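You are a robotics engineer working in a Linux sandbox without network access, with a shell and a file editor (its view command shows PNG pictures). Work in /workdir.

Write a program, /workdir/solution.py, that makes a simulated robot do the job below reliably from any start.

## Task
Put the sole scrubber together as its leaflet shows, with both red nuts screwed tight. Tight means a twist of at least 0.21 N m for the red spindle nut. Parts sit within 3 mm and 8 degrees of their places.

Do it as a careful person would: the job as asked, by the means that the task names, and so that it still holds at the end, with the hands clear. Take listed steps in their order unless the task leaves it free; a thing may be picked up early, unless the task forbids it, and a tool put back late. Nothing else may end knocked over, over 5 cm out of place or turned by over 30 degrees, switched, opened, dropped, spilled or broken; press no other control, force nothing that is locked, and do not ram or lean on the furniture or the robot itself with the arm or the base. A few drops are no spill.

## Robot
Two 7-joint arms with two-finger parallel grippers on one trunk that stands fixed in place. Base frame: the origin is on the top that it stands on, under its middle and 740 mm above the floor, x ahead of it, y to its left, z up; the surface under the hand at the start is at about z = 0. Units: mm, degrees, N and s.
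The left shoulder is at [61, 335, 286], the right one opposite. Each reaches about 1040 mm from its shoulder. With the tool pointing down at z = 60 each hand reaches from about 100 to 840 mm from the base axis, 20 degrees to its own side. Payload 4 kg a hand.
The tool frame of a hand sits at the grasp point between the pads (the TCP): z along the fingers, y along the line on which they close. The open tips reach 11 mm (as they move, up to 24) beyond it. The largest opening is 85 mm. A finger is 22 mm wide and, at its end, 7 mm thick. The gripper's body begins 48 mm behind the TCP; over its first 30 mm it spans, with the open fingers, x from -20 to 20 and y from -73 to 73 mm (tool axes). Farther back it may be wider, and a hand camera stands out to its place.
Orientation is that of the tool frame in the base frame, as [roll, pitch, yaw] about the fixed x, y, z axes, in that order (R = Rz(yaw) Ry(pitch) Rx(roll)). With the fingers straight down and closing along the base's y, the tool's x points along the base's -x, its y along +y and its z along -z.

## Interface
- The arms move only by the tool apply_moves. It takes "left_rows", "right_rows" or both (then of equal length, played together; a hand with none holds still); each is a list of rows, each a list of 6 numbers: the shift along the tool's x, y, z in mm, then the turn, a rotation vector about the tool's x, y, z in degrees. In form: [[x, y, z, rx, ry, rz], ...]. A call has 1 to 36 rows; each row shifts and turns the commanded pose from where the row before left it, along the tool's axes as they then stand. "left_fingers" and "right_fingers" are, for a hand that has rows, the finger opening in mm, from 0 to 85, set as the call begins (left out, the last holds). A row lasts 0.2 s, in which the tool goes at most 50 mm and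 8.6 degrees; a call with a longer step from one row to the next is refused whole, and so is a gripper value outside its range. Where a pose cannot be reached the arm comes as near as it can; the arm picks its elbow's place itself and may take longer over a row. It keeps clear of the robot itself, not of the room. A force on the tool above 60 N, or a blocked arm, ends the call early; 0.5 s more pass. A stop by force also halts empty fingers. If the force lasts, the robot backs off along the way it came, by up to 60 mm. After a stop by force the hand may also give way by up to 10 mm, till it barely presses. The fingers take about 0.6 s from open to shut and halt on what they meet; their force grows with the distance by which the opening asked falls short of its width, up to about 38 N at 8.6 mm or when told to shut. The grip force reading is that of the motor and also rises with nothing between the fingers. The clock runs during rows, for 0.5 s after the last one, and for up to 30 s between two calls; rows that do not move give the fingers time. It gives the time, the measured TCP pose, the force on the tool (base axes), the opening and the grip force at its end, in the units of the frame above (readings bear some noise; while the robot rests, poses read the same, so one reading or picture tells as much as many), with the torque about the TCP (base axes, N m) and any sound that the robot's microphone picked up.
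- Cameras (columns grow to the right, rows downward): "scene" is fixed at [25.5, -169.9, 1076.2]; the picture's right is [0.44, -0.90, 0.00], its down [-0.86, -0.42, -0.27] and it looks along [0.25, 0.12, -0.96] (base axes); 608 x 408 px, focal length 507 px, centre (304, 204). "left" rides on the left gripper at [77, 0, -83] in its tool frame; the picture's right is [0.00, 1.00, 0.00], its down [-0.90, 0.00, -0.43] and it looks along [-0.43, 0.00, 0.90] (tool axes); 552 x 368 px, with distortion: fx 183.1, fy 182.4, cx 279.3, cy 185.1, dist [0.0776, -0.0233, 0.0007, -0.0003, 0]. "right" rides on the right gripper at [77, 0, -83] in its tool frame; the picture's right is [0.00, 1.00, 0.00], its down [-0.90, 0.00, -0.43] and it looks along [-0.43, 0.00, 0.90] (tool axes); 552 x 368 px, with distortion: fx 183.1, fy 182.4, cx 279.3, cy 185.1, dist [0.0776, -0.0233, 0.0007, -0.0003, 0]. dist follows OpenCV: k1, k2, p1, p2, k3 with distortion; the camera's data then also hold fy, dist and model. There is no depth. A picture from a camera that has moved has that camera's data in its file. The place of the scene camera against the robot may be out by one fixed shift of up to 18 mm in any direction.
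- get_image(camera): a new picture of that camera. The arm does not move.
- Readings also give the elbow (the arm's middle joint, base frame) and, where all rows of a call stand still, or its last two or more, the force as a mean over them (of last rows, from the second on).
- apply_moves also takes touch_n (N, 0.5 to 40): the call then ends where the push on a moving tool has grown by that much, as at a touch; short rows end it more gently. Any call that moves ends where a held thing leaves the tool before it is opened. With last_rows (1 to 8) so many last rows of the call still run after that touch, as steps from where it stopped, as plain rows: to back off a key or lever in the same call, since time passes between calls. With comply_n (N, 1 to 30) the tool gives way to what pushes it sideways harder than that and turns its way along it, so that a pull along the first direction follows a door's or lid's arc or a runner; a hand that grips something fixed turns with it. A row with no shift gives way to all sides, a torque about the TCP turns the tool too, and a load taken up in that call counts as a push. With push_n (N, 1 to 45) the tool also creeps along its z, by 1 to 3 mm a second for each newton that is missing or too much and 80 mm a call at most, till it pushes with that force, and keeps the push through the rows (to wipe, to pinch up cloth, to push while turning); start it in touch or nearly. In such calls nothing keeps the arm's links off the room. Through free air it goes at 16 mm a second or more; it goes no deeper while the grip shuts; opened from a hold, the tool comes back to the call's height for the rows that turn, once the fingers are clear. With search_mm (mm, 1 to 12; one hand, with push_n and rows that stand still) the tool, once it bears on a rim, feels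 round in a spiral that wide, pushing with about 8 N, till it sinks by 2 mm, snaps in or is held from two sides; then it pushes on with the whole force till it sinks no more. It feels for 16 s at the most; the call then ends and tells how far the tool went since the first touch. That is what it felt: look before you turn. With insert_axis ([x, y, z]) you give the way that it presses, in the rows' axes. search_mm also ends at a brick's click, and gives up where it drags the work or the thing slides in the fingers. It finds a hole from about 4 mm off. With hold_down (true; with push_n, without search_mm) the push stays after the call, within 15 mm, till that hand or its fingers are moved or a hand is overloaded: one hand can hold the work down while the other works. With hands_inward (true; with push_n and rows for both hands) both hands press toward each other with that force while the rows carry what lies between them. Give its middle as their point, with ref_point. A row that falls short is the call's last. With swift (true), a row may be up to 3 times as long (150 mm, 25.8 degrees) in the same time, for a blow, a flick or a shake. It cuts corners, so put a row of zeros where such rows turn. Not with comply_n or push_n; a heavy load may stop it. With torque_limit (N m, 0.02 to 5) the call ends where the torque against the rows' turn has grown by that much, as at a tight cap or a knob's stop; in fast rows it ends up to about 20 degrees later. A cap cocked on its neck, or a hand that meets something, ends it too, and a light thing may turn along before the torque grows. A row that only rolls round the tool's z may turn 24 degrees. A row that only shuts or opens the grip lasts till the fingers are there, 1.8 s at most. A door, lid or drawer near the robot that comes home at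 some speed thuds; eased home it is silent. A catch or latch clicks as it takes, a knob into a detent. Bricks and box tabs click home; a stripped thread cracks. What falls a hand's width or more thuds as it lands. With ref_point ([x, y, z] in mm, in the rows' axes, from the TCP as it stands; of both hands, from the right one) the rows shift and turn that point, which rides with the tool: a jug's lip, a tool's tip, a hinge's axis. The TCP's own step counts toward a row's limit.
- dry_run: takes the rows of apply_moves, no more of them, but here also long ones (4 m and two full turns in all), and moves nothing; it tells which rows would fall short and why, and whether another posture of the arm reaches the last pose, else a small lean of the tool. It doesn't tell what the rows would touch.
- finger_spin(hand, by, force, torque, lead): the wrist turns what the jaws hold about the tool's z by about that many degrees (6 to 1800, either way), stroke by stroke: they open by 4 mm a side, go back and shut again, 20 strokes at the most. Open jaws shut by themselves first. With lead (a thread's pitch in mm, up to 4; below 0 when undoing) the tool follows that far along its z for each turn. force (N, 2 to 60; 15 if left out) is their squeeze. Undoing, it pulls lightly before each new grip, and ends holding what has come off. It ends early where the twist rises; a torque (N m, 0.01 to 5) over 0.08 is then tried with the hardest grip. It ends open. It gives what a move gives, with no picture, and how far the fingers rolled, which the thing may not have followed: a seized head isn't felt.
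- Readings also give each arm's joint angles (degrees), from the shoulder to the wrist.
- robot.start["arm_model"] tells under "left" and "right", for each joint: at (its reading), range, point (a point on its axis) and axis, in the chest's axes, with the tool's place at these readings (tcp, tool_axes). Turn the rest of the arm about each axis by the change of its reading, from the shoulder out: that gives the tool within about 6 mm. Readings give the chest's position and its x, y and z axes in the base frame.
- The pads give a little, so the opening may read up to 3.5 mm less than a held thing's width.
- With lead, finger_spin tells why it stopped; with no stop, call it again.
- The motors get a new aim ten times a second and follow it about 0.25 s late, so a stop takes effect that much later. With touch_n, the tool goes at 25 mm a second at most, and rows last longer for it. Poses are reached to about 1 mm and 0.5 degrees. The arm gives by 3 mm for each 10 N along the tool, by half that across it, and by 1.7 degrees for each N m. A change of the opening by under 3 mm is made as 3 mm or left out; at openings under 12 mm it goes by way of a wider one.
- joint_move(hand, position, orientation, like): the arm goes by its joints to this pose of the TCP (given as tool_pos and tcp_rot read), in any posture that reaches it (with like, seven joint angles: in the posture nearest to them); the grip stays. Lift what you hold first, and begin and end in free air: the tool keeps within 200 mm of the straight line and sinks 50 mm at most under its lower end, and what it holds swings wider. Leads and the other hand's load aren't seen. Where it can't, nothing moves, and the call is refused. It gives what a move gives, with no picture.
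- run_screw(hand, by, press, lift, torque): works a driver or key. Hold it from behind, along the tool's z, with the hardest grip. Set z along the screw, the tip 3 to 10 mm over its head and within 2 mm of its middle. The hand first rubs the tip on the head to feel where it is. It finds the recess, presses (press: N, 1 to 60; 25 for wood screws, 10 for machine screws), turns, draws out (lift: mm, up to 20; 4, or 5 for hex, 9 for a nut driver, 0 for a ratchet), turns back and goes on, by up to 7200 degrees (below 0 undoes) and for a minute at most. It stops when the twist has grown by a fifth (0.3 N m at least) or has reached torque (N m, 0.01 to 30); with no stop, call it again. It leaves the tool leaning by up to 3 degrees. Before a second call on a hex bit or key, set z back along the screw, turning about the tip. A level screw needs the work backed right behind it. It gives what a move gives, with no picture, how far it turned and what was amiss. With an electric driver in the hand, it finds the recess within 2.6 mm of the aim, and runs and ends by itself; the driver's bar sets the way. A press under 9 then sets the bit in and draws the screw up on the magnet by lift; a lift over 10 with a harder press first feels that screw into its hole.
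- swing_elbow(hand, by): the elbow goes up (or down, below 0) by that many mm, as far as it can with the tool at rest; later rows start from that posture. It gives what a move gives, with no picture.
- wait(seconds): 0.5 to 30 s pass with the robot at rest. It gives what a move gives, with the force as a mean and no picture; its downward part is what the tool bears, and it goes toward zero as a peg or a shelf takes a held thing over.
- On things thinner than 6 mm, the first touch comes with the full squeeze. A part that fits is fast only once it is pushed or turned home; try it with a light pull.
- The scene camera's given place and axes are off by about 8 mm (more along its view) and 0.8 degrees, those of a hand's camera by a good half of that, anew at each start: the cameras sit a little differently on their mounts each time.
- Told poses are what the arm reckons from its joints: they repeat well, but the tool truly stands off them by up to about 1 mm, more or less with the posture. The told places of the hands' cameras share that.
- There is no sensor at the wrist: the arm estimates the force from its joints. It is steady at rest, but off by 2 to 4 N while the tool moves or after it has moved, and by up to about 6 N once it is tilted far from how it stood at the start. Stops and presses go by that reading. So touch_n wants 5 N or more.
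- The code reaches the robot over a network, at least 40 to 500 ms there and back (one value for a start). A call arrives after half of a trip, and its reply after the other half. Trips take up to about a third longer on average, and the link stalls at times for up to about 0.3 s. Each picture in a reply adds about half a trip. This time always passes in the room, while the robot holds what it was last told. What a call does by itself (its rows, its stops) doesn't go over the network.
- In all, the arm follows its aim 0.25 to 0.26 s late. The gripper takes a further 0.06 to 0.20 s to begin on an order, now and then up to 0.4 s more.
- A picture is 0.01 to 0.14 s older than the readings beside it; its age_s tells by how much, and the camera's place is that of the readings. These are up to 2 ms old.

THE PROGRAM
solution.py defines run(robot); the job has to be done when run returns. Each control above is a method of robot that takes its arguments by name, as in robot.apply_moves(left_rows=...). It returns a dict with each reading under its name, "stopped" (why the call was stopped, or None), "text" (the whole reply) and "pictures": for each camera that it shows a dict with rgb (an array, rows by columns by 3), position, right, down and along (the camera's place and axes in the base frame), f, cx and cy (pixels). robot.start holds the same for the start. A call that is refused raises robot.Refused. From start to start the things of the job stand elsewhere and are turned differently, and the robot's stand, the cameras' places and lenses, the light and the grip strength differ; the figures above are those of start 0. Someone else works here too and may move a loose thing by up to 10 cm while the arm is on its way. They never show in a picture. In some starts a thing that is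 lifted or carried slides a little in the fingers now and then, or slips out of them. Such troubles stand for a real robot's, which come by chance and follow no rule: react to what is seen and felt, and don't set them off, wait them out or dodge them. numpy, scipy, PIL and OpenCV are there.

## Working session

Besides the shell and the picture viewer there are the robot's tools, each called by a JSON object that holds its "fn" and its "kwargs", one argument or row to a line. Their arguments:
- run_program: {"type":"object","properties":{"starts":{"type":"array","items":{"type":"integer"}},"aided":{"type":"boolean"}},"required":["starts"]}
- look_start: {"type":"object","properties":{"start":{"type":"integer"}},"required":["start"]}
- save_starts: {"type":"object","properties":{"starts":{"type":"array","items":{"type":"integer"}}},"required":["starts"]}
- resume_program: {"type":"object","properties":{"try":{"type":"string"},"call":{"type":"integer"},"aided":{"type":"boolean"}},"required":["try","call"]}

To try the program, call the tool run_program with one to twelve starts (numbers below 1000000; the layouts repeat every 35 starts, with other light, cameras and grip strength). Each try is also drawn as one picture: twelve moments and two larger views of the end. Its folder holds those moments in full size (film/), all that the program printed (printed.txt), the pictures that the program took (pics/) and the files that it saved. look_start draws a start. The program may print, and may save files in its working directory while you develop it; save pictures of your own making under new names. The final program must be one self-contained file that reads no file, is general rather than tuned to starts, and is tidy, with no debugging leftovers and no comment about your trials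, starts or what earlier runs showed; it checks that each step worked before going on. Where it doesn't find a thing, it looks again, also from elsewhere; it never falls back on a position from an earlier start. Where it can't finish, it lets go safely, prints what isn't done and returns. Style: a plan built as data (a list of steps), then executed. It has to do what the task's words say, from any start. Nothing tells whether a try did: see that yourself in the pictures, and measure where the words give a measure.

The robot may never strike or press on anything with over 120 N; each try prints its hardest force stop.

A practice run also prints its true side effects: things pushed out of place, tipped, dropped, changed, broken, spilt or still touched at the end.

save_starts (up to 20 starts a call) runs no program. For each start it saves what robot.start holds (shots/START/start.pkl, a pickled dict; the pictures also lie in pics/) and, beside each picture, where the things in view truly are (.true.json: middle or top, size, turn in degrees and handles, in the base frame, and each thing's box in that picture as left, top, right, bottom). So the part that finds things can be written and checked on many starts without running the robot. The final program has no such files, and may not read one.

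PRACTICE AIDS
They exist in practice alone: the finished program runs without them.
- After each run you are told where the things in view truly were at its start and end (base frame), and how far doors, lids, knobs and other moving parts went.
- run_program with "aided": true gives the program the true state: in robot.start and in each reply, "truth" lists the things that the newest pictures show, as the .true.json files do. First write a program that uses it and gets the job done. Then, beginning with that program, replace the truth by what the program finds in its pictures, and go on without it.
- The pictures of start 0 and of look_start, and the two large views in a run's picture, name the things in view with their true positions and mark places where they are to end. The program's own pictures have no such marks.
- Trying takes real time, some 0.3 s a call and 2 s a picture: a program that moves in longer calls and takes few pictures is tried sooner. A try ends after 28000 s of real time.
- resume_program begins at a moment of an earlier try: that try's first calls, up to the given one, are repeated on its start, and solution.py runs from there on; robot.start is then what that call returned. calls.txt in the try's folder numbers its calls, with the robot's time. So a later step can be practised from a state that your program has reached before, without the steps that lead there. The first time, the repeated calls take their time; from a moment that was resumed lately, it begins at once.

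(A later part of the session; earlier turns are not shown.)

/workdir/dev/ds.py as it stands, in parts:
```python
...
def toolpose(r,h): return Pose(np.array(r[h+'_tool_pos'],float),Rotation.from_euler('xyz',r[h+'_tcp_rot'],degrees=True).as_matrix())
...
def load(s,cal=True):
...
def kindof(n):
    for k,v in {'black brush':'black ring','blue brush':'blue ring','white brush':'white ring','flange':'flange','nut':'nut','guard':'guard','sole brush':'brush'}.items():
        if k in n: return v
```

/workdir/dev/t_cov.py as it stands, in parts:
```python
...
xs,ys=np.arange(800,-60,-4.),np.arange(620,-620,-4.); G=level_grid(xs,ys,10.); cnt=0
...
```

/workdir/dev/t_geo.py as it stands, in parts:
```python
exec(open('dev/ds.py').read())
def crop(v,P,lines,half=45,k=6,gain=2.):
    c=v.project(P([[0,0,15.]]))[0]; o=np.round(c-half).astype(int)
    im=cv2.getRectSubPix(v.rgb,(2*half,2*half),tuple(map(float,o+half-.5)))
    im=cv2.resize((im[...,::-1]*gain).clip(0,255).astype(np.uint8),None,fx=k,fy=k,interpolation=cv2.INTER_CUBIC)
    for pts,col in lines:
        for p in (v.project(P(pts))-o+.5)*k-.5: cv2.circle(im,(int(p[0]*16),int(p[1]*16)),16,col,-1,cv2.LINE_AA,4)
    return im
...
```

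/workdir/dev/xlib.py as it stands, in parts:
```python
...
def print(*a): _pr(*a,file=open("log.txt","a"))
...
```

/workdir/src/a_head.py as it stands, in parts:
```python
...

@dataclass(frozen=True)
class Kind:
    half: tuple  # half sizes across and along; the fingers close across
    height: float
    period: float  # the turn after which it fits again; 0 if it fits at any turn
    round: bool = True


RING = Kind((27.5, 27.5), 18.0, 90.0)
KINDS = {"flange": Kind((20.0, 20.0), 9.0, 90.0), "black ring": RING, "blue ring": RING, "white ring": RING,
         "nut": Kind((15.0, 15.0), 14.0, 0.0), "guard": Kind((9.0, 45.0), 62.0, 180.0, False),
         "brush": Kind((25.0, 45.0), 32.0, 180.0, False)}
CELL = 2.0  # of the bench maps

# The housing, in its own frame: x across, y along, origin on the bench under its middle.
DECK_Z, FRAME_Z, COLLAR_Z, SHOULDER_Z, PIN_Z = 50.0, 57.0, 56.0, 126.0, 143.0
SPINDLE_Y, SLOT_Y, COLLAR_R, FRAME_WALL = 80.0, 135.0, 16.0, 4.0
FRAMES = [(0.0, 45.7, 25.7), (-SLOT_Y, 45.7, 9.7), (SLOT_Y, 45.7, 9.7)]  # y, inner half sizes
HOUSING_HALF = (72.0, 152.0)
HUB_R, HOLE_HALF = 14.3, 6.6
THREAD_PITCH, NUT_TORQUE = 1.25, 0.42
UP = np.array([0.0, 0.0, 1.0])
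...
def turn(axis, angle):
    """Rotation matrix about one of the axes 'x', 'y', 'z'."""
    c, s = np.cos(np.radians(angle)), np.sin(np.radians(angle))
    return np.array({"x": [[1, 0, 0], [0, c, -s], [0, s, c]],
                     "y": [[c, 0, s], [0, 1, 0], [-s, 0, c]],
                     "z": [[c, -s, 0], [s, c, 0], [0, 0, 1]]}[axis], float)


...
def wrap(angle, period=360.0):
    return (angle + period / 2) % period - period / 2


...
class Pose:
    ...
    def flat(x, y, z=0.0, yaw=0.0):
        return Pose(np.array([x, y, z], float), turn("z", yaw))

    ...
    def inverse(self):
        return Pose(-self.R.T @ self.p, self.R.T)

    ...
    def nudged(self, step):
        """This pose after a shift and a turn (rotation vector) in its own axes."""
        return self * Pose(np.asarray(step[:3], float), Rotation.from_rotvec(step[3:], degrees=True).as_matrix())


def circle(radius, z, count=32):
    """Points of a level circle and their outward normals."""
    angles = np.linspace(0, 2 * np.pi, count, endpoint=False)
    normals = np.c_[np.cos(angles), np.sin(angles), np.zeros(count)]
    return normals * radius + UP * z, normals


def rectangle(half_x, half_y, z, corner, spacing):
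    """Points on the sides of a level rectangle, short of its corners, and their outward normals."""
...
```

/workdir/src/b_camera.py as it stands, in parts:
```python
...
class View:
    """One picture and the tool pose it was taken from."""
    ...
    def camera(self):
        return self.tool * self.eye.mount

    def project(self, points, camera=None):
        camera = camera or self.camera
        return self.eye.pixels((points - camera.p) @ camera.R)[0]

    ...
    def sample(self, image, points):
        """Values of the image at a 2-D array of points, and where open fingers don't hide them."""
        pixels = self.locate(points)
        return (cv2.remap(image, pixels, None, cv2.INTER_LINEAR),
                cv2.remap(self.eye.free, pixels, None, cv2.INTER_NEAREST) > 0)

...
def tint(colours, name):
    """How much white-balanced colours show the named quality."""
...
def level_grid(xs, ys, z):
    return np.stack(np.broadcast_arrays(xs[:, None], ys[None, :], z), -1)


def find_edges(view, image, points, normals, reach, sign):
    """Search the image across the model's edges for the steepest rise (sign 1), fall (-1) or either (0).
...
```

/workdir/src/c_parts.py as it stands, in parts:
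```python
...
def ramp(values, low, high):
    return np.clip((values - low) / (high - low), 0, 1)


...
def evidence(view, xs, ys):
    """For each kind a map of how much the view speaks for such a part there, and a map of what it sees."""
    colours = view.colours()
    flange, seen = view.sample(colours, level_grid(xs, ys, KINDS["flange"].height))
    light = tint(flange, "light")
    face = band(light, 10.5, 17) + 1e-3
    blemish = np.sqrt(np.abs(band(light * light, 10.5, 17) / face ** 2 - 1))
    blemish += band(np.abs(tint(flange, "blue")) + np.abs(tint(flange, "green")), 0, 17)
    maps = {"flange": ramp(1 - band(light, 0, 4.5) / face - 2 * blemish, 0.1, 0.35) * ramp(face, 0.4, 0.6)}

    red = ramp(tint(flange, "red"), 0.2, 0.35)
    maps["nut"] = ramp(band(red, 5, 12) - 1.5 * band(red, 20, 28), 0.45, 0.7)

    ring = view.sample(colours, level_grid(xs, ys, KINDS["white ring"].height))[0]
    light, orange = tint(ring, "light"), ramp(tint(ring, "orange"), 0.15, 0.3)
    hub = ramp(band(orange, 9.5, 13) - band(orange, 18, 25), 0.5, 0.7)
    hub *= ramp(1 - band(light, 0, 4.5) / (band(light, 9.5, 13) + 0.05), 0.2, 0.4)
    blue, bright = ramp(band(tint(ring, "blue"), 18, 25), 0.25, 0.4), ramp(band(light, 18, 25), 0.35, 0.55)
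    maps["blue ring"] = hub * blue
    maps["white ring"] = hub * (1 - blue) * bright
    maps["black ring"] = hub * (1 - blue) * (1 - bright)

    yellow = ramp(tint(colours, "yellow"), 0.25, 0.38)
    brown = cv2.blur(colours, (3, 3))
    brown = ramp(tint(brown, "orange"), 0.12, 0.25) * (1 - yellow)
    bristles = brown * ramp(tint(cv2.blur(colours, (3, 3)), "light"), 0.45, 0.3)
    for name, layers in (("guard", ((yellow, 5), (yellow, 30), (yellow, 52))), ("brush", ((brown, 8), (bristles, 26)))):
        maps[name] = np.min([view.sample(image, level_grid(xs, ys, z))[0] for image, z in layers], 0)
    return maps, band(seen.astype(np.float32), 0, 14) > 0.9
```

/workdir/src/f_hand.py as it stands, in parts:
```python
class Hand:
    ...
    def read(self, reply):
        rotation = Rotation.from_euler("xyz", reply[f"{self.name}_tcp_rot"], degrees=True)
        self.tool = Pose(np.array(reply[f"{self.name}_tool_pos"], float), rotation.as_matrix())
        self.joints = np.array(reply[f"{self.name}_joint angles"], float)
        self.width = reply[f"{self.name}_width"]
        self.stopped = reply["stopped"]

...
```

View /workdir/viz/m1.png

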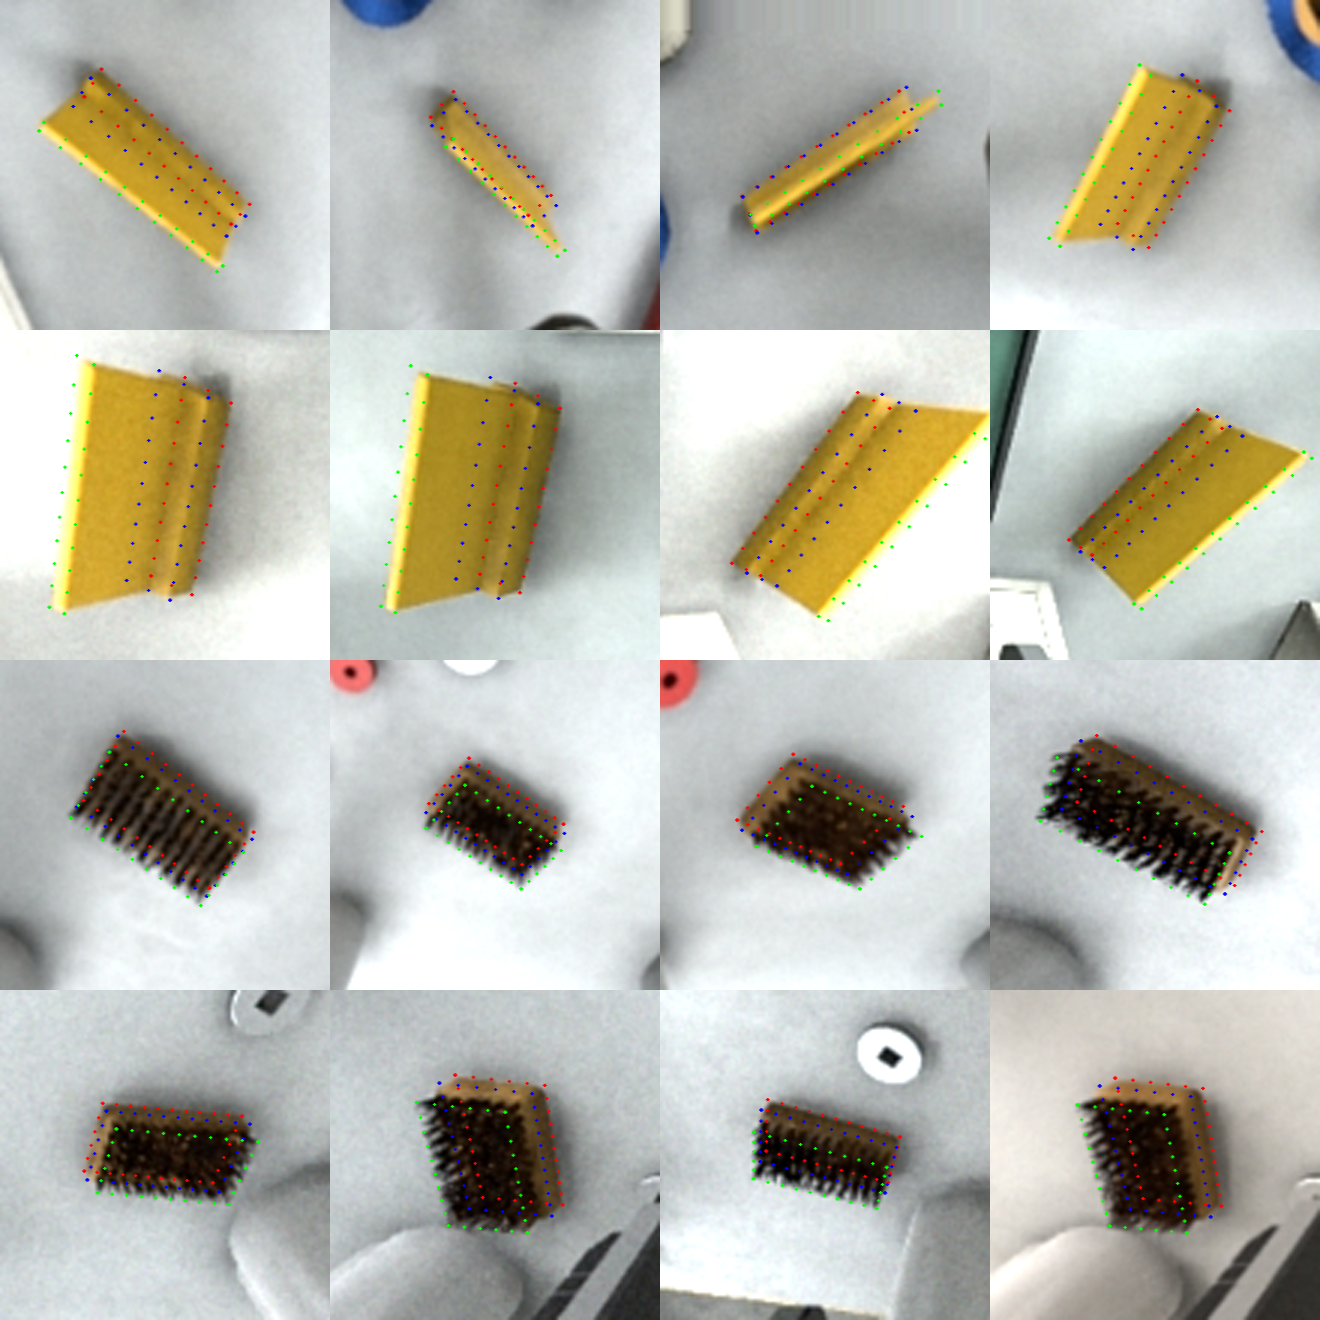

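```bash
cd /workdir && cat > dev/t_geo2.py <<'E'
exec(open('dev/t_geo.py').read().split("if __name__")[0])
st,eyes,views,T,H=load(0); ims=[]
for run,idx in (('009',(5,6,10,11)),('008',(0,2,35,37)),('008',(7,9,21,23))):
    S=pickle.load(open(f'runs/{run}_start0/shots.pkl','rb')); row=[]
    for i in idx:
        sh=S[i]; v=View(eyes[sh['cam']],sh['pic']['rgb'],toolpose(sh['last'],sh['cam'])); name=sh['tag'].split('_')[0]
        t=min([t for t in sh['r']['truth'] if name in (kindof(t['name']) or '')],key=lambda t:np.linalg.norm(v.tool.p-t['centre'])); P=Pose.flat(*t['centre'][:2],t['foot_top_z'][0],t['yaw']); print(sh['tag'],t,v.tool.p)
        if name=='guard': L=[(rectangle(9,45,0,0,9)[0],(0,0,255)),(rectangle(9,45,15,0,9)[0],(255,0,0)),(rectangle(2.5,45,62,0,9)[0],(0,255,0))]
        elif name=='brush': L=[(rectangle(25,45,0,0,9)[0],(0,0,255)),(rectangle(25,45,12,0,9)[0],(255,0,0)),(rectangle(22.5,42.5,32,0,9)[0],(0,255,0))]
        elif name=='flange': L=[(circle(20,9)[0],(0,0,255)),(rectangle(6.6,6.6,9,0,3)[0],(0,255,0))]
        elif name=='nut': L=[(circle(15,14)[0],(0,255,0)),(circle(15,0)[0],(255,0,0)),(circle(4,14,12)[0],(0,255,0))]
        else: L=[(circle(14.3,18)[0],(0,0,255)),(circle(27.5,18)[0],(255,0,0)),(rectangle(6.6,6.6,18,0,3)[0],(0,255,0))]
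        row.append(crop(v,P,L,90,2) if run=='009' else crop(v,P,L,45,4))
    ims.append(np.hstack(row))
cv2.imwrite('viz/m1.png',np.vstack(ims))
E
python dev/t_geo2.py
```

```text
guard_pre {'name': 'splash guard', 'centre': [525.0, -307.0, 31.0], 'size': [18.0, 90.0, 62.0], 'yaw': 119.0, 'tilt': 0, 'foot_top_z': [0.0, 62.0]} [ 525.  -306.9  110.4]
guard_grip {'name': 'splash guard', 'centre': [525.0, -307.0, 31.0], 'size': [18.0, 90.0, 62.0], 'yaw': 119.0, 'tilt': 0, 'foot_top_z': [0.0, 62.0]} [ 525.6 -307.2   62.6]
brush_pre {'name': 'flat sole brush', 'centre': [175.0, 174.0, 16.0], 'size': [50.0, 90.0, 32.0], 'yaw': 141.0, 'tilt': 0, 'foot_top_z': [0.0, 32.0]} [175.1 173.9 110.1]
brush_grip {'name': 'flat sole brush', 'centre': [175.0, 175.0, 16.0], 'size': [50.0, 90.0, 32.0], 'yaw': 141.0, 'tilt': 0, 'foot_top_z': [0.0, 32.0]} [174.7 174.5  38.9]
flange_pre {'name': 'flange', 'centre': [277.0, -210.0, 5.0], 'size': [40.0, 40.0, 9.0], 'yaw': -52.0, 'tilt': 0, 'foot_top_z': [0.0, 9.0]} [ 276.9 -210.3   80.3]
flange_up {'name': 'flange', 'centre': [276.0, -210.0, 180.0], 'size': [40.0, 40.0, 9.0], 'yaw': -51.0, 'tilt': 0, 'foot_top_z': [176.0, 185.0]} [ 276.7 -209.7  199.9]
nut_pre {'name': 'red spindle nut', 'centre': [263.0, -132.0, 7.0], 'size': [30.0, 30.0, 14.0], 'yaw': 14.0, 'tilt': 0, 'foot_top_z': [0.0, 14.0]} [ 262.8 -132.2   80. ]
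nut_up {'name': 'red spindle nut', 'centre': [262.0, -133.0, 180.0], 'size': [30.0, 30.0, 14.0], 'yaw': 15.0, 'tilt': 2, 'foot_top_z': [173.0, 188.0]} [ 261.7 -132.1  199.8]
black_pre {'name': 'black brush ring', 'centre': [375.0, -239.0, 9.0], 'size': [55.0, 55.0, 18.0], 'yaw': 120.0, 'tilt': 0, 'foot_top_z': [0.0, 18.0]} [ 375.4 -239.    79.6]
black_up {'name': 'black brush ring', 'centre': [374.0, -238.0, 186.0], 'size': [55.0, 55.0, 18.0], 'yaw': 119.0, 'tilt': 0, 'foot_top_z': [177.0, 195.0]} [ 374.2 -238.5  200.4]
white_pre {'name': 'white brush ring', 'centre': [293.0, -33.0, 9.0], 'size': [55.0, 55.0, 18.0], 'yaw': 20.0, 'tilt': 0, 'foot_top_z': [0.0, 18.0]} [293.1 -32.7  79.9]
white_up {'name': 'white brush ring', 'centre': [293.0, -33.0, 187.0], 'size': [55.0, 55.0, 18.0], 'yaw': 20.0, 'tilt': 0, 'foot_top_z': [177.0, 196.0]} [292.9 -33.9 201.1]
```

View /workdir/viz/m1.png

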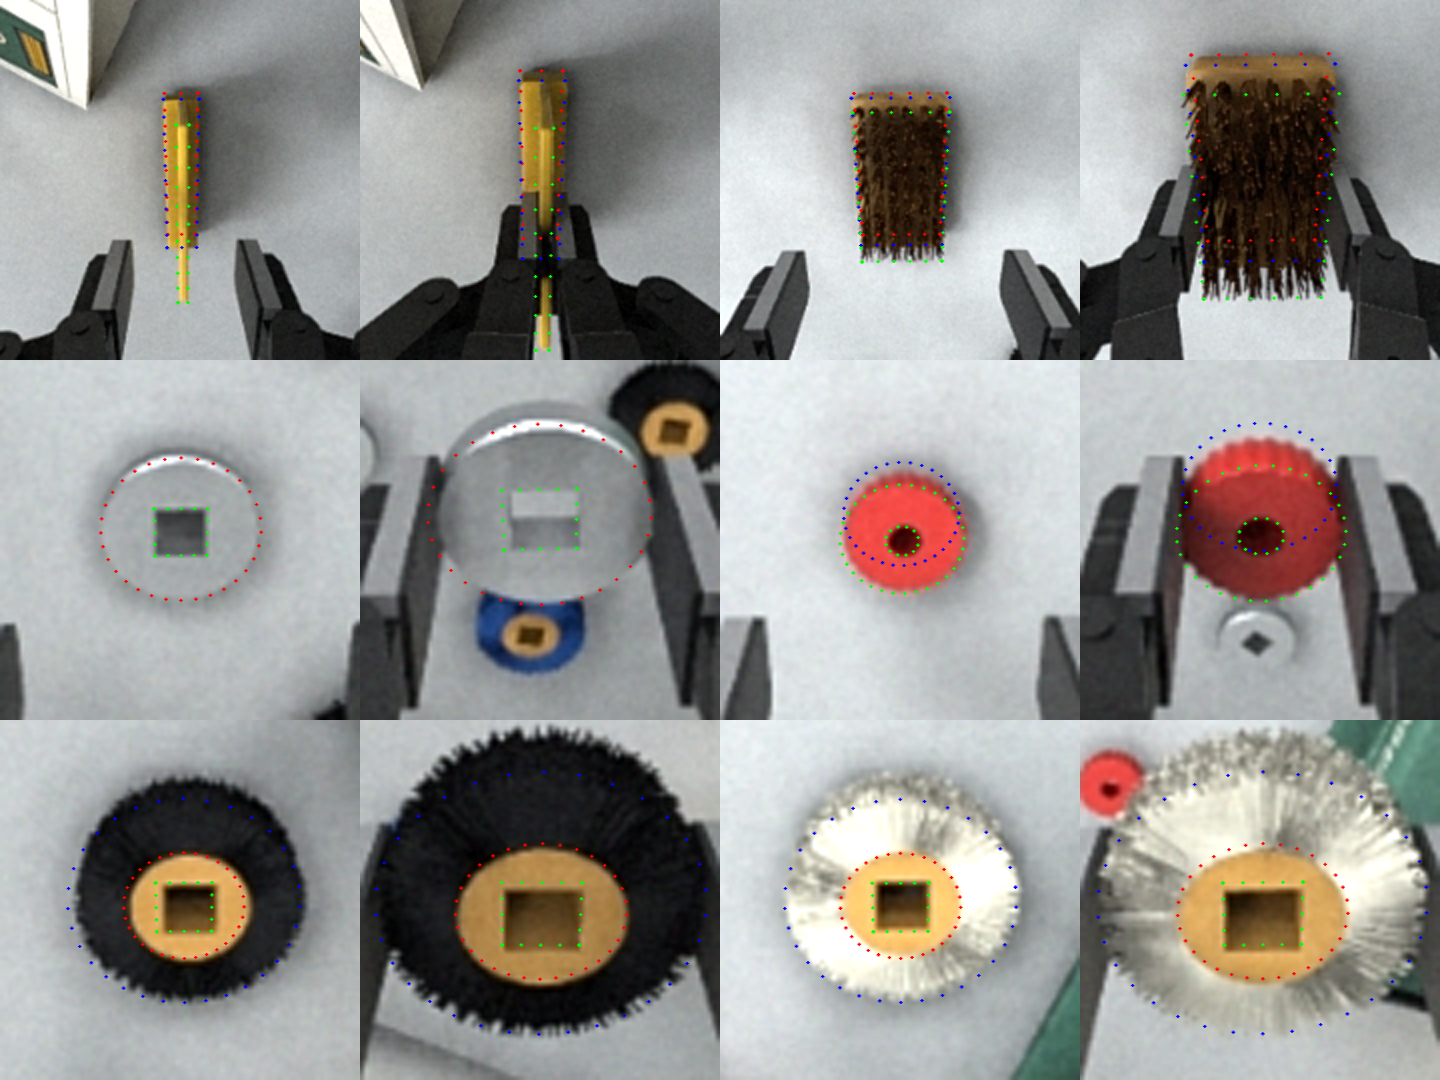

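```bash
cd /workdir && python - <<'E'
s=open('src/a_head.py').read()
i=s.index('@dataclass(frozen=True)\nclass Kind'); j=s.index('CELL = 2.0')
s=s[:i]+'''@dataclass(frozen=True)
class Kind:
    half: tuple  # half sizes along its own x and y; the fingers close along y
    height: float
    period: float  # the turn after which it fits again; 0 if it fits at any turn
    width: float  # between the pads
    floor: float  # height of the fingertips over its foot when it is held

    @property
    def round(self):
        return self.half[0] == self.half[1]


RING = Kind((27.5, 27.5), 18.0, 90.0, 55.0, 3.0)
KINDS = {"flange": Kind((20.0, 20.0), 9.0, 90.0, 40.0, 2.0),
         "black ring": RING, "blue ring": RING, "white ring": RING,
         "nut": Kind((15.0, 15.0), 14.0, 0.0, 29.0, 4.0),
         "guard": Kind((45.0, 9.0), 62.0, 180.0, 4.0, 40.0),
         "brush": Kind((45.0, 25.0), 32.0, 180.0, 45.0, 15.0)}
'''+s[j:]
s=s.replace('HUB_R, HOLE_HALF = 14.3, 6.6','HUB_R, HOLE_HALF = 14.3, 6.5')
open('src/a_head.py','w').write(s)
s=open('src/c_parts.py').read()
s=s.replace('''    brown = cv2.blur(colours, (3, 3))
    brown = ramp(tint(brown, "orange"), 0.12, 0.25) * (1 - yellow)
    bristles = brown * ramp(tint(cv2.blur(colours, (3, 3)), "light"), 0.45, 0.3)
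''','''    smooth = cv2.blur(colours, (3, 3))
    brown = ramp(tint(smooth, "orange"), 0.12, 0.25) * (1 - yellow)
    bristles = brown * ramp(tint(smooth, "light"), 0.45, 0.3)
''')
s+='''

def footprint(kind, yaw):
    """Filter that answers to an oblong part at this turn: its inside less a strip round it."""
    offsets = np.arange(-30, 31) * CELL
    local = np.abs(level_grid(offsets, offsets, 0.0) @ turn("z", yaw))[..., :2]
    outside = (local - [kind.half[0], kind.width / 2]).max(-1)
    core, strip = (outside < min(1, 9 - kind.width / 4)).astype(np.float32), ((outside > 1) & (outside < 12)).astype(np.float32)
    ends = strip * (local[..., 0] > kind.half[0])
    return core / core.sum() - 0.2 * strip / strip.sum() - 0.2 * ends / ends.sum()


def hole_yaw(views, kind, pose):
    """The turn of a part's square hole, from the fourfold pattern of light round its rim."""
    points, normals = circle(1.17 * HOLE_HALF, kind.height, 48)
    waves = (normals[:, 0] + 1j * normals[:, 1]) ** 4
    total = sum(view.sample(view.channel("light"), (points + pose.p)[None])[0][0] @ waves for view in views)
    return np.degrees(np.angle(total)) / 4


def spot_parts(views, xs, ys):
    """All that looks like a part in the area, best first: (name, rough pose)."""
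    votes, count = dict.fromkeys(KINDS, 0), 0
    for view in views:
        maps, seen = evidence(view, xs, ys)
        count = count + seen
        for name, kind in KINDS.items():
            votes[name] = votes[name] + seen * (cv2.dilate(maps[name], np.ones((3, 3))) if kind.round else maps[name])
    found = []
    for name, kind in KINDS.items():
        share = (votes[name] / np.maximum(count, min(len(views), 4))).astype(np.float32)
        yaws = [0] if kind.round else np.arange(0, 180, 5)
        scores = np.array([cv2.GaussianBlur(share, (0, 0), 1.0) if kind.round else
                           cv2.filter2D(share, -1, footprint(kind, yaw)) for yaw in yaws])
        best = scores.max(0)
        while best.max() > 0.25:
            row, column = np.unravel_index(best.argmax(), best.shape)
            found.append((best.max(), name, Pose.flat(xs[row], ys[column], 0, yaws[scores[:, row, column].argmax()])))
            best[np.hypot(xs[:, None] - xs[row], ys - ys[column]) < 1.4 * kind.half[0]] = 0
    return [(name, pose, score) for score, name, pose in sorted(found, key=lambda entry: -entry[0])]


def outline(name):
    """A part's level edges: points and outward normals, their heights on the side toward the camera and
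    on the far side (None where there is no edge to go by), the tint that shows them and its outward change."""
    kind = KINDS[name]
    top, hole = kind.height, rectangle(HOLE_HALF, HOLE_HALF, 0, 2.2, 2)
    if name == "flange":
        return [(hole, top, top, "light", 1)]
    if name == "nut":
        return [(circle(3.7, 0, 12), top, top, "warm", 1), (circle(14.6, 0), 5.0, top, "red", -1)]
    if name == "guard":
        return [(rectangle(45, 9, 0, 3, 3), 0.7, 14.3, "yellow", -1), (rectangle(45, 2.5, 0, 2, 6), None, top - 1, "yellow", -1)]
    if name == "brush":
        return [(rectangle(45, 25, 0, 7, 3), 1.5, None, "orange", -1), (rectangle(42.5, 22.5, 0, 7, 4), None, top - 2, "orange", -1)]
    return [(hole, top, top, "warm", 1), (circle(HUB_R, 0), top, top, "warm", -1)]


def part_edges(view, name, pose, reach):
    """The part's edges in a view: model points, pixels found, search directions, and which are distinct."""
    eye, pieces = pose.inverse()(view.camera.p), []
    for (points, normals), near, far, channel, sign in outline(name):
        heights = np.where(((eye - points) * normals).sum(1) > 0, np.float64(near), np.float64(far))
        keep = np.isfinite(heights)
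        points, normals = (points + np.outer(heights, UP))[keep], normals[keep]
        if keep.any():
            found, across, steep = find_edges(view, view.channel(channel), pose(points), normals @ pose.R.T, reach, sign)
            pieces.append((points, found, across, steep > 0.05))
    return [np.concatenate(column) for column in zip(*pieces)]


def fit_part(views, name, pose, free=(0, 1, 5), reaches=(4.0, 2.0, 1.5)):
    """Fit a part's pose to its edges, in the given ones of its six freedoms.

    Returns the pose and the share of its edges that are where that pose puts them.
    """
    for reach in reaches:
        sights = [part_edges(view, name, pose, reach) for view in views]

        def moved(step):
            whole = np.zeros(6)
            whole[list(free)] = step
            return pose.nudged(whole)

        def misfit(step):
            return np.concatenate([np.where(distinct, ((view.project(moved(step)(points)) - found) * across).sum(1), 9)
                                   for view, (points, found, across, distinct) in zip(views, sights)] + [0.02 * step])

        fit = least_squares(misfit, np.zeros(len(free)), loss="soft_l1", f_scale=0.3, max_nfev=20)
        pose = moved(fit.x)
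    return pose, np.mean(np.abs(fit.fun[:-len(free)]) < 1.0)
'''
open('src/c_parts.py','w').write(s)
s=open('dev/ds.py').read()
s+='''
def truepose(t):
    k=kindof(t['name']); return Pose.flat(*t['centre'][:2],t['foot_top_z'][0],t['yaw']+(0 if KINDS[k].round else 90))
'''
open('dev/ds.py','w').write(s)
E
cat > dev/t_spot.py <<'E'
exec(open('dev/ds.py').read())
for s in map(int,sys.argv[1:]):
    st,eyes,views,T,H=load(s); xs,ys=np.arange(-20,760,CELL),np.arange(-600,600,CELL); t0=time.time()
    F=spot_parts(views,xs,ys); out=[]; n=0
    for name,P,sc in F:
        k=KINDS[name]; vs=sorted([v for v in views if v.sample(v.eye.free,P(circle(k.half[0],10,8)[0])[None])[1].all()],key=lambda v:np.linalg.norm(v.camera.p-P.p))[:4]
        if not vs: print(s,'novs',name,P.p); continue
        if k.period==90: P=Pose.flat(*P.p,hole_yaw(vs,k,P))
        P2,sup=fit_part(vs,name,P)
        t=min([t for t in T if kindof(t['name'])==name],key=lambda t:np.linalg.norm(P.p-t['centre'])); Q=truepose(t)
        e=lambda P:(*(Q.inverse()(P.p))[:2],wrap(P.yaw-Q.yaw,k.period) if k.period else 0)
        print(s,name.replace(' ','_'),'%.2f %.2f'%(sc,sup),'%.1f %.1f %.1f %.1f %.1f %.1f'%(*e(P),*e(P2)),'%d %d'%tuple(P.p[:2]))
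E
(python dev/t_spot.py 0 1 2 3 4 5 6 7 8 9 > /tmp/a.txt & python dev/t_spot.py 10 11 12 13 14 15 16 17 18 19 > /tmp/b.txt; wait); cat /tmp/a.txt /tmp/b.txt > /tmp/c.txt; python - <<'E'
import numpy as np, collections
np.set_printoptions(precision=2,suppress=True,linewidth=200)
D=collections.defaultdict(list)
for l in open('/tmp/c.txt'):
    w=l.split()
    if w[1]=='novs': print(l); continue
    x=np.array(w[2:],float)
    if np.hypot(x[2],x[3])>20: print('false',l.strip())
    else:
        D[w[1]].append(x)
        if x[0]<.5 or x[1]<.5 or np.abs(x[5:7]).max()>2 or abs(x[7])>4: print('weak',l.strip())
for k,x in D.items(): x=np.array(x); print(k,len(x),'sup',np.percentile(x[:,1],[0,10,50]),'rough',x[:,2:5].std(0),np.abs(x[:,2:5]).max(0),'fit',x[:,5:8].std(0),np.abs(x[:,5:8]).max(0))
E
```

```text
weak 0 white_ring 1.00 0.91 -0.6 1.3 1.0 0.3 0.7 -12.2 292 -32
weak 0 white_ring 1.00 0.89 -2.1 -0.7 0.5 -0.8 -0.3 13.2 394 218
weak 0 blue_ring 0.99 0.91 0.0 0.0 0.8 -0.0 0.2 5.2 486 230
weak 1 white_ring 1.00 0.95 1.0 -0.1 1.4 0.2 0.7 -9.3 402 -402
weak 1 white_ring 1.00 0.91 0.7 0.7 -0.5 -0.5 -0.5 -12.8 274 168
weak 1 blue_ring 0.97 0.92 0.0 0.0 -0.0 -0.4 0.6 5.6 520 284
weak 1 blue_ring 0.97 0.93 1.0 -0.1 -0.7 0.4 0.5 5.5 356 -282
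weak 1 guard 0.78 0.42 0.7 -2.1 6.0 0.8 -0.3 0.5 396 218
weak 2 white_ring 1.00 0.76 0.0 0.0 -0.1 -0.6 0.2 -13.3 434 320
weak 2 white_ring 1.00 0.80 0.0 0.0 -1.9 -0.4 -1.3 15.0 222 -188
weak 2 black_ring 1.00 0.83 1.7 -1.5 0.5 1.0 -1.2 5.7 118 144
weak 2 blue_ring 0.90 0.89 0.0 0.0 -0.1 -0.5 -0.6 -6.6 326 242
weak 2 blue_ring 0.80 0.94 -0.2 -1.0 -0.9 -0.1 -0.5 5.2 356 -164
weak 3 white_ring 1.00 0.90 -0.1 2.2 -0.0 0.4 0.9 -12.1 242 -120
weak 3 white_ring 0.99 0.75 -1.4 -0.0 -2.6 -1.0 1.2 14.8 476 306
weak 3 blue_ring 0.94 0.94 -2.7 -2.4 -2.8 -2.3 -0.3 4.3 418 -368
weak 3 black_ring 0.87 0.89 3.5 0.8 -1.2 2.5 -0.3 -2.5 190 -372
weak 3 guard 0.82 0.46 -0.1 3.2 5.0 -0.2 0.4 1.8 274 288
weak 4 white_ring 1.00 0.88 0.0 0.0 -0.5 0.1 -0.8 -13.1 244 78
weak 4 white_ring 0.99 0.87 -1.3 0.4 1.8 -0.1 -1.2 17.6 478 -400
weak 4 black_ring 0.98 0.88 -2.1 0.8 -1.2 -0.9 -0.0 -7.6 536 -296
weak 4 blue_ring 0.98 0.91 0.0 0.0 0.4 0.8 0.3 -9.6 456 372
weak 4 blue_ring 0.92 0.88 1.4 0.3 -0.5 -0.0 0.6 -4.2 294 -214
weak 5 white_ring 1.00 0.89 -0.9 -0.3 -0.2 -0.3 0.1 16.5 596 266
weak 5 white_ring 0.99 0.87 -2.2 0.5 0.3 -0.8 -0.0 -12.9 334 -292
weak 5 blue_ring 0.98 0.87 0.9 -0.3 -0.4 0.2 -0.5 9.0 484 226
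weak 5 blue_ring 0.93 0.87 0.0 0.0 0.6 0.1 -0.1 -24.5 508 -404
weak 6 white_ring 1.00 0.80 0.2 1.0 0.7 0.2 0.1 -15.2 550 278
weak 6 white_ring 1.00 0.83 1.2 -0.7 -0.9 0.4 -0.4 18.8 538 -330
weak 6 blue_ring 0.98 0.77 0.7 0.7 1.1 0.1 0.0 11.1 384 -416
weak 6 blue_ring 0.95 0.82 0.7 1.2 0.1 0.4 0.5 10.7 450 254
weak 6 guard 0.74 0.48 -0.2 2.2 6.0 -0.6 0.2 0.6 336 234
weak 7 white_ring 1.00 0.84 0.0 0.0 -0.8 0.6 -0.2 -14.0 450 164
weak 7 white_ring 1.00 0.86 1.0 -0.1 -0.0 -0.2 0.4 12.3 254 -54
weak 7 black_ring 0.99 0.93 -1.4 -0.0 -0.1 -0.7 -0.3 7.9 534 -418
weak 7 black_ring 0.99 0.88 -1.1 -0.9 -1.5 0.3 0.7 -8.5 566 180
weak 7 blue_ring 0.90 0.85 -0.3 1.0 -0.4 -0.1 -0.3 5.1 360 210
weak 7 blue_ring 0.86 0.91 1.0 0.0 1.0 -0.2 0.2 10.4 214 -306
weak 8 white_ring 1.00 0.88 -1.4 0.1 0.5 -0.1 0.5 17.2 526 -446
weak 8 white_ring 1.00 0.87 1.0 0.3 1.9 -0.3 -0.2 -12.9 142 72
weak 8 blue_ring 0.97 0.93 -0.6 -0.8 -0.4 0.2 -0.3 -7.5 416 260
weak 8 flange 0.94 1.00 -0.9 0.3 1.9 -2.7 0.1 -2.4 86 -484
weak 8 blue_ring 0.84 0.88 0.6 0.8 -1.0 0.6 1.6 -10.3 184 -350
weak 9 white_ring 1.00 0.93 -0.9 -0.3 0.3 -0.1 0.1 12.0 252 -144
weak 9 white_ring 1.00 0.91 0.8 -0.6 -0.3 0.1 0.1 -15.7 562 232
weak 9 black_ring 1.00 0.92 -1.0 -0.1 0.3 -0.5 -0.5 -4.4 394 140
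weak 9 blue_ring 0.98 0.95 0.6 -0.8 -1.0 1.2 -0.8 8.3 582 -354
weak 9 blue_ring 0.98 0.95 0.0 0.0 -0.1 0.3 0.4 6.6 484 136
weak 10 white_ring 1.00 0.75 0.3 1.4 0.1 0.3 -0.0 16.9 588 -432
weak 10 blue_ring 0.99 0.92 -0.1 1.4 -0.3 -0.2 0.8 -5.3 418 -248
weak 10 white_ring 0.98 0.91 0.4 1.4 -0.3 -0.2 -0.6 12.5 446 298
weak 11 white_ring 1.00 0.90 2.2 0.4 0.9 1.1 0.3 -10.3 300 282
weak 11 white_ring 0.99 0.88 1.2 0.7 0.8 0.4 0.7 13.2 216 -248
weak 11 blue_ring 0.99 0.83 -1.1 0.9 -0.3 -0.3 0.7 -11.0 438 -404
weak 12 white_ring 1.00 0.87 0.3 1.0 -1.2 0.8 0.3 10.2 156 -114
weak 12 white_ring 1.00 0.91 0.0 0.0 0.5 -0.4 1.4 -12.6 550 274
weak 12 blue_ring 0.97 0.85 -0.7 0.7 -1.1 0.1 0.3 -29.7 512 -414
weak 12 black_ring 0.93 0.88 -1.7 1.5 0.7 -1.3 0.6 -5.6 228 200
weak 12 blue_ring 0.92 0.86 0.0 0.0 -0.6 0.6 -0.1 7.1 440 254
weak 12 guard 0.72 0.49 -1.0 -0.2 4.0 1.6 0.2 1.0 366 262
false 12 white_ring 0.32 0.14 -49.7 -186.1 -13.6 -47.9 -185.8 -38.0 364 224
weak 13 white_ring 1.00 0.95 -1.4 -1.7 0.5 -1.6 -0.7 -12.6 402 394
weak 13 white_ring 0.99 0.90 -0.2 -2.8 -5.1 -0.1 -0.0 11.1 276 -238
weak 13 blue_ring 0.98 0.91 0.6 1.3 0.6 -0.1 1.8 4.2 564 308
weak 13 blue_ring 0.95 0.92 -0.4 0.9 -2.0 1.0 0.2 4.2 460 -336
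weak 14 white_ring 1.00 0.92 -1.0 0.1 -0.5 -0.3 0.5 -10.7 290 -140
weak 14 blue_ring 0.99 0.97 0.0 0.0 0.5 0.2 -0.5 6.5 466 212
weak 14 blue_ring 0.98 0.92 0.0 0.0 -0.5 -0.4 -0.0 4.6 442 -302
weak 14 white_ring 0.96 0.96 2.3 -1.6 41.2 0.3 0.3 -5.8 408 300
weak 15 white_ring 1.00 0.82 0.6 0.8 0.6 0.9 -0.4 -10.7 284 -216
weak 15 blue_ring 0.98 0.88 0.9 -0.5 -0.3 0.4 -0.9 8.3 458 210
weak 15 white_ring 0.96 0.88 -1.4 -0.1 -1.7 0.2 0.5 15.6 464 372
weak 15 blue_ring 0.86 0.93 2.1 0.9 0.0 1.3 0.6 -11.7 214 -334
weak 16 white_ring 1.00 0.88 0.0 0.0 -0.1 0.1 0.1 -15.1 222 -90
weak 16 white_ring 0.99 0.86 0.0 0.0 0.3 -0.2 0.3 13.8 426 318
weak 16 blue_ring 0.98 0.90 0.0 0.0 0.2 -0.5 0.3 -8.8 470 -362
weak 16 blue_ring 0.94 0.85 -0.9 0.3 -0.4 -0.7 0.5 -4.9 280 116
weak 17 white_ring 0.99 0.91 0.0 0.0 0.1 -0.8 0.3 11.7 268 -302
weak 17 white_ring 0.99 0.80 -1.0 -0.3 -0.7 0.3 0.2 16.8 326 276
weak 17 blue_ring 0.99 0.85 0.0 0.0 0.3 0.2 -0.3 -8.2 410 156
weak 17 blue_ring 0.96 0.83 -0.8 -0.7 -1.1 -0.3 0.3 7.9 376 -378
weak 17 guard 0.57 0.44 -0.8 2.1 2.0 -0.9 -0.6 0.2 578 196
weak 18 white_ring 1.00 0.91 -0.8 0.6 -0.7 -1.1 1.3 10.3 318 -270
weak 18 blue_ring 0.98 0.91 -0.7 -1.9 0.3 -1.1 -1.3 -12.1 572 -432
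weak 18 blue_ring 0.94 0.90 1.3 0.5 0.7 0.7 -0.4 8.8 374 262
weak 18 white_ring 0.54 0.63 5.6 1.6 32.8 1.0 -0.3 17.4 624 216
weak 19 white_ring 1.00 0.83 0.7 0.7 1.0 -0.6 -0.1 11.1 124 -194
weak 19 white_ring 0.99 0.82 1.4 -0.1 0.6 0.1 -0.7 10.5 490 178
weak 19 guard 0.84 0.49 -0.1 -2.2 -2.0 0.1 -1.0 0.7 290 -170
weak 19 brush 0.70 0.62 -0.9 -9.4 3.0 0.2 -2.6 0.7 112 128
nut 40 sup [0.8  0.86 0.95] rough [1.64 1.41 0.  ] [5.6 4.  0. ] fit [0.67 0.55 0.  ] [2.  1.6 0. ]
white_ring 40 sup [0.63 0.8  0.88] rough [1.37 0.9  8.23] [ 5.6  2.8 41.2] fit [ 0.58  0.6  13.33] [ 1.6  1.4 18.8]
black_ring 40 sup [0.69 0.76 0.89] rough [1.11 0.92 0.91] [3.5 2.1 2.2] fit [0.72 0.51 3.18] [2.5 1.2 8.5]
blue_ring 40 sup [0.74 0.83 0.9 ] rough [0.92 0.79 0.82] [2.7 2.4 2.8] fit [0.66 0.64 9.34] [ 2.3  1.8 29.7]
flange 80 sup [0.75 0.91 1.  ] rough [0.92 0.92 0.84] [2.6 2.2 2.9] fit [0.65 0.52 0.88] [2.7 1.4 2.8]
guard 40 sup [0.42 0.49 0.56] rough [1.32 1.48 3.14] [3.1 3.5 8. ] fit [0.58 0.67 0.59] [1.6 1.6 1.8]
brush 20 sup [0.54 0.56 0.61] rough [2.77 3.94 2.01] [5.2 9.4 4. ] fit [0.75 1.05 0.42] [1.9 2.6 0.8]
```

```bash
cd /workdir && cat > dev/t_sw2.py <<'E'
exec(open('dev/ds.py').read())
import warnings; warnings.simplefilter('ignore')
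def sweep(views,xs,ys,zs):
    shades=[cv2.GaussianBlur(np.log(v.channel('light')+.15),(0,0),.7) for v in views]; S=[];En=[]
    for z in zs:
        G=level_grid(xs,ys,z).astype(np.float32); tot=0;en=0;cnt=0
        for v,sh in zip(views,shades):
            if v.camera.p[2]<z+50: continue
            f,seen=v.sample(sh,G); seen=seen.astype(np.float32)
            w=cv2.GaussianBlur(seen,(0,0),1.5); f=f-cv2.GaussianBlur(f,(0,0),1.5); ok=(w>.999).astype(np.float32)
            f=ok*f/np.sqrt(cv2.GaussianBlur(f*f,(0,0),1.8)+.03**2)
            tot=tot+f; en=en+f*f; cnt=cnt+ok
        S.append(cv2.GaussianBlur(tot*tot-en,(0,0),1.8)/np.maximum(cnt*(cnt-1),12))
    return np.array(S)
for s in map(int,sys.argv[1:]):
    st,eyes,views,T,H=load(s); xs,ys=np.arange(-40,840,4.),np.arange(-640,640,4.); zs=np.arange(0,280,6.); t=time.time()
    S=sweep(views,xs,ys,zs); np.save(f'dev/S{s}.npy',S.astype(np.float16))
E
(python dev/t_sw2.py 0 1 2 3 4 5 6 7 8 9 & python dev/t_sw2.py 10 11 12 13 14 15 16 17 18 19; wait)
cat > dev/t_sw3.py <<'E'
exec(open('dev/ds.py').read())
xs,ys=np.arange(-40,840,4.),np.arange(-640,640,4.); zs=np.arange(0,280,6.); ims=[]
for s in map(int,sys.argv[1:]):
    S=np.load(f'dev/S{s}.npy').astype(np.float32); z=zs[S.argmax(0)]; c=S.max(0)
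    im=cv2.applyColorMap((z*255/280).astype(np.uint8),cv2.COLORMAP_TURBO); im[c<.25]=0
    ims.append(cv2.resize(im[::-1,::-1],None,fx=1.5,fy=1.5,interpolation=0))
cv2.imwrite('viz/m1.png',np.vstack([np.hstack(ims[i:i+3]) for i in range(0,len(ims),3)]))
E
python dev/t_sw3.py 0 1 5 8 10 12 17 18 19
```

```text
(no output)
```

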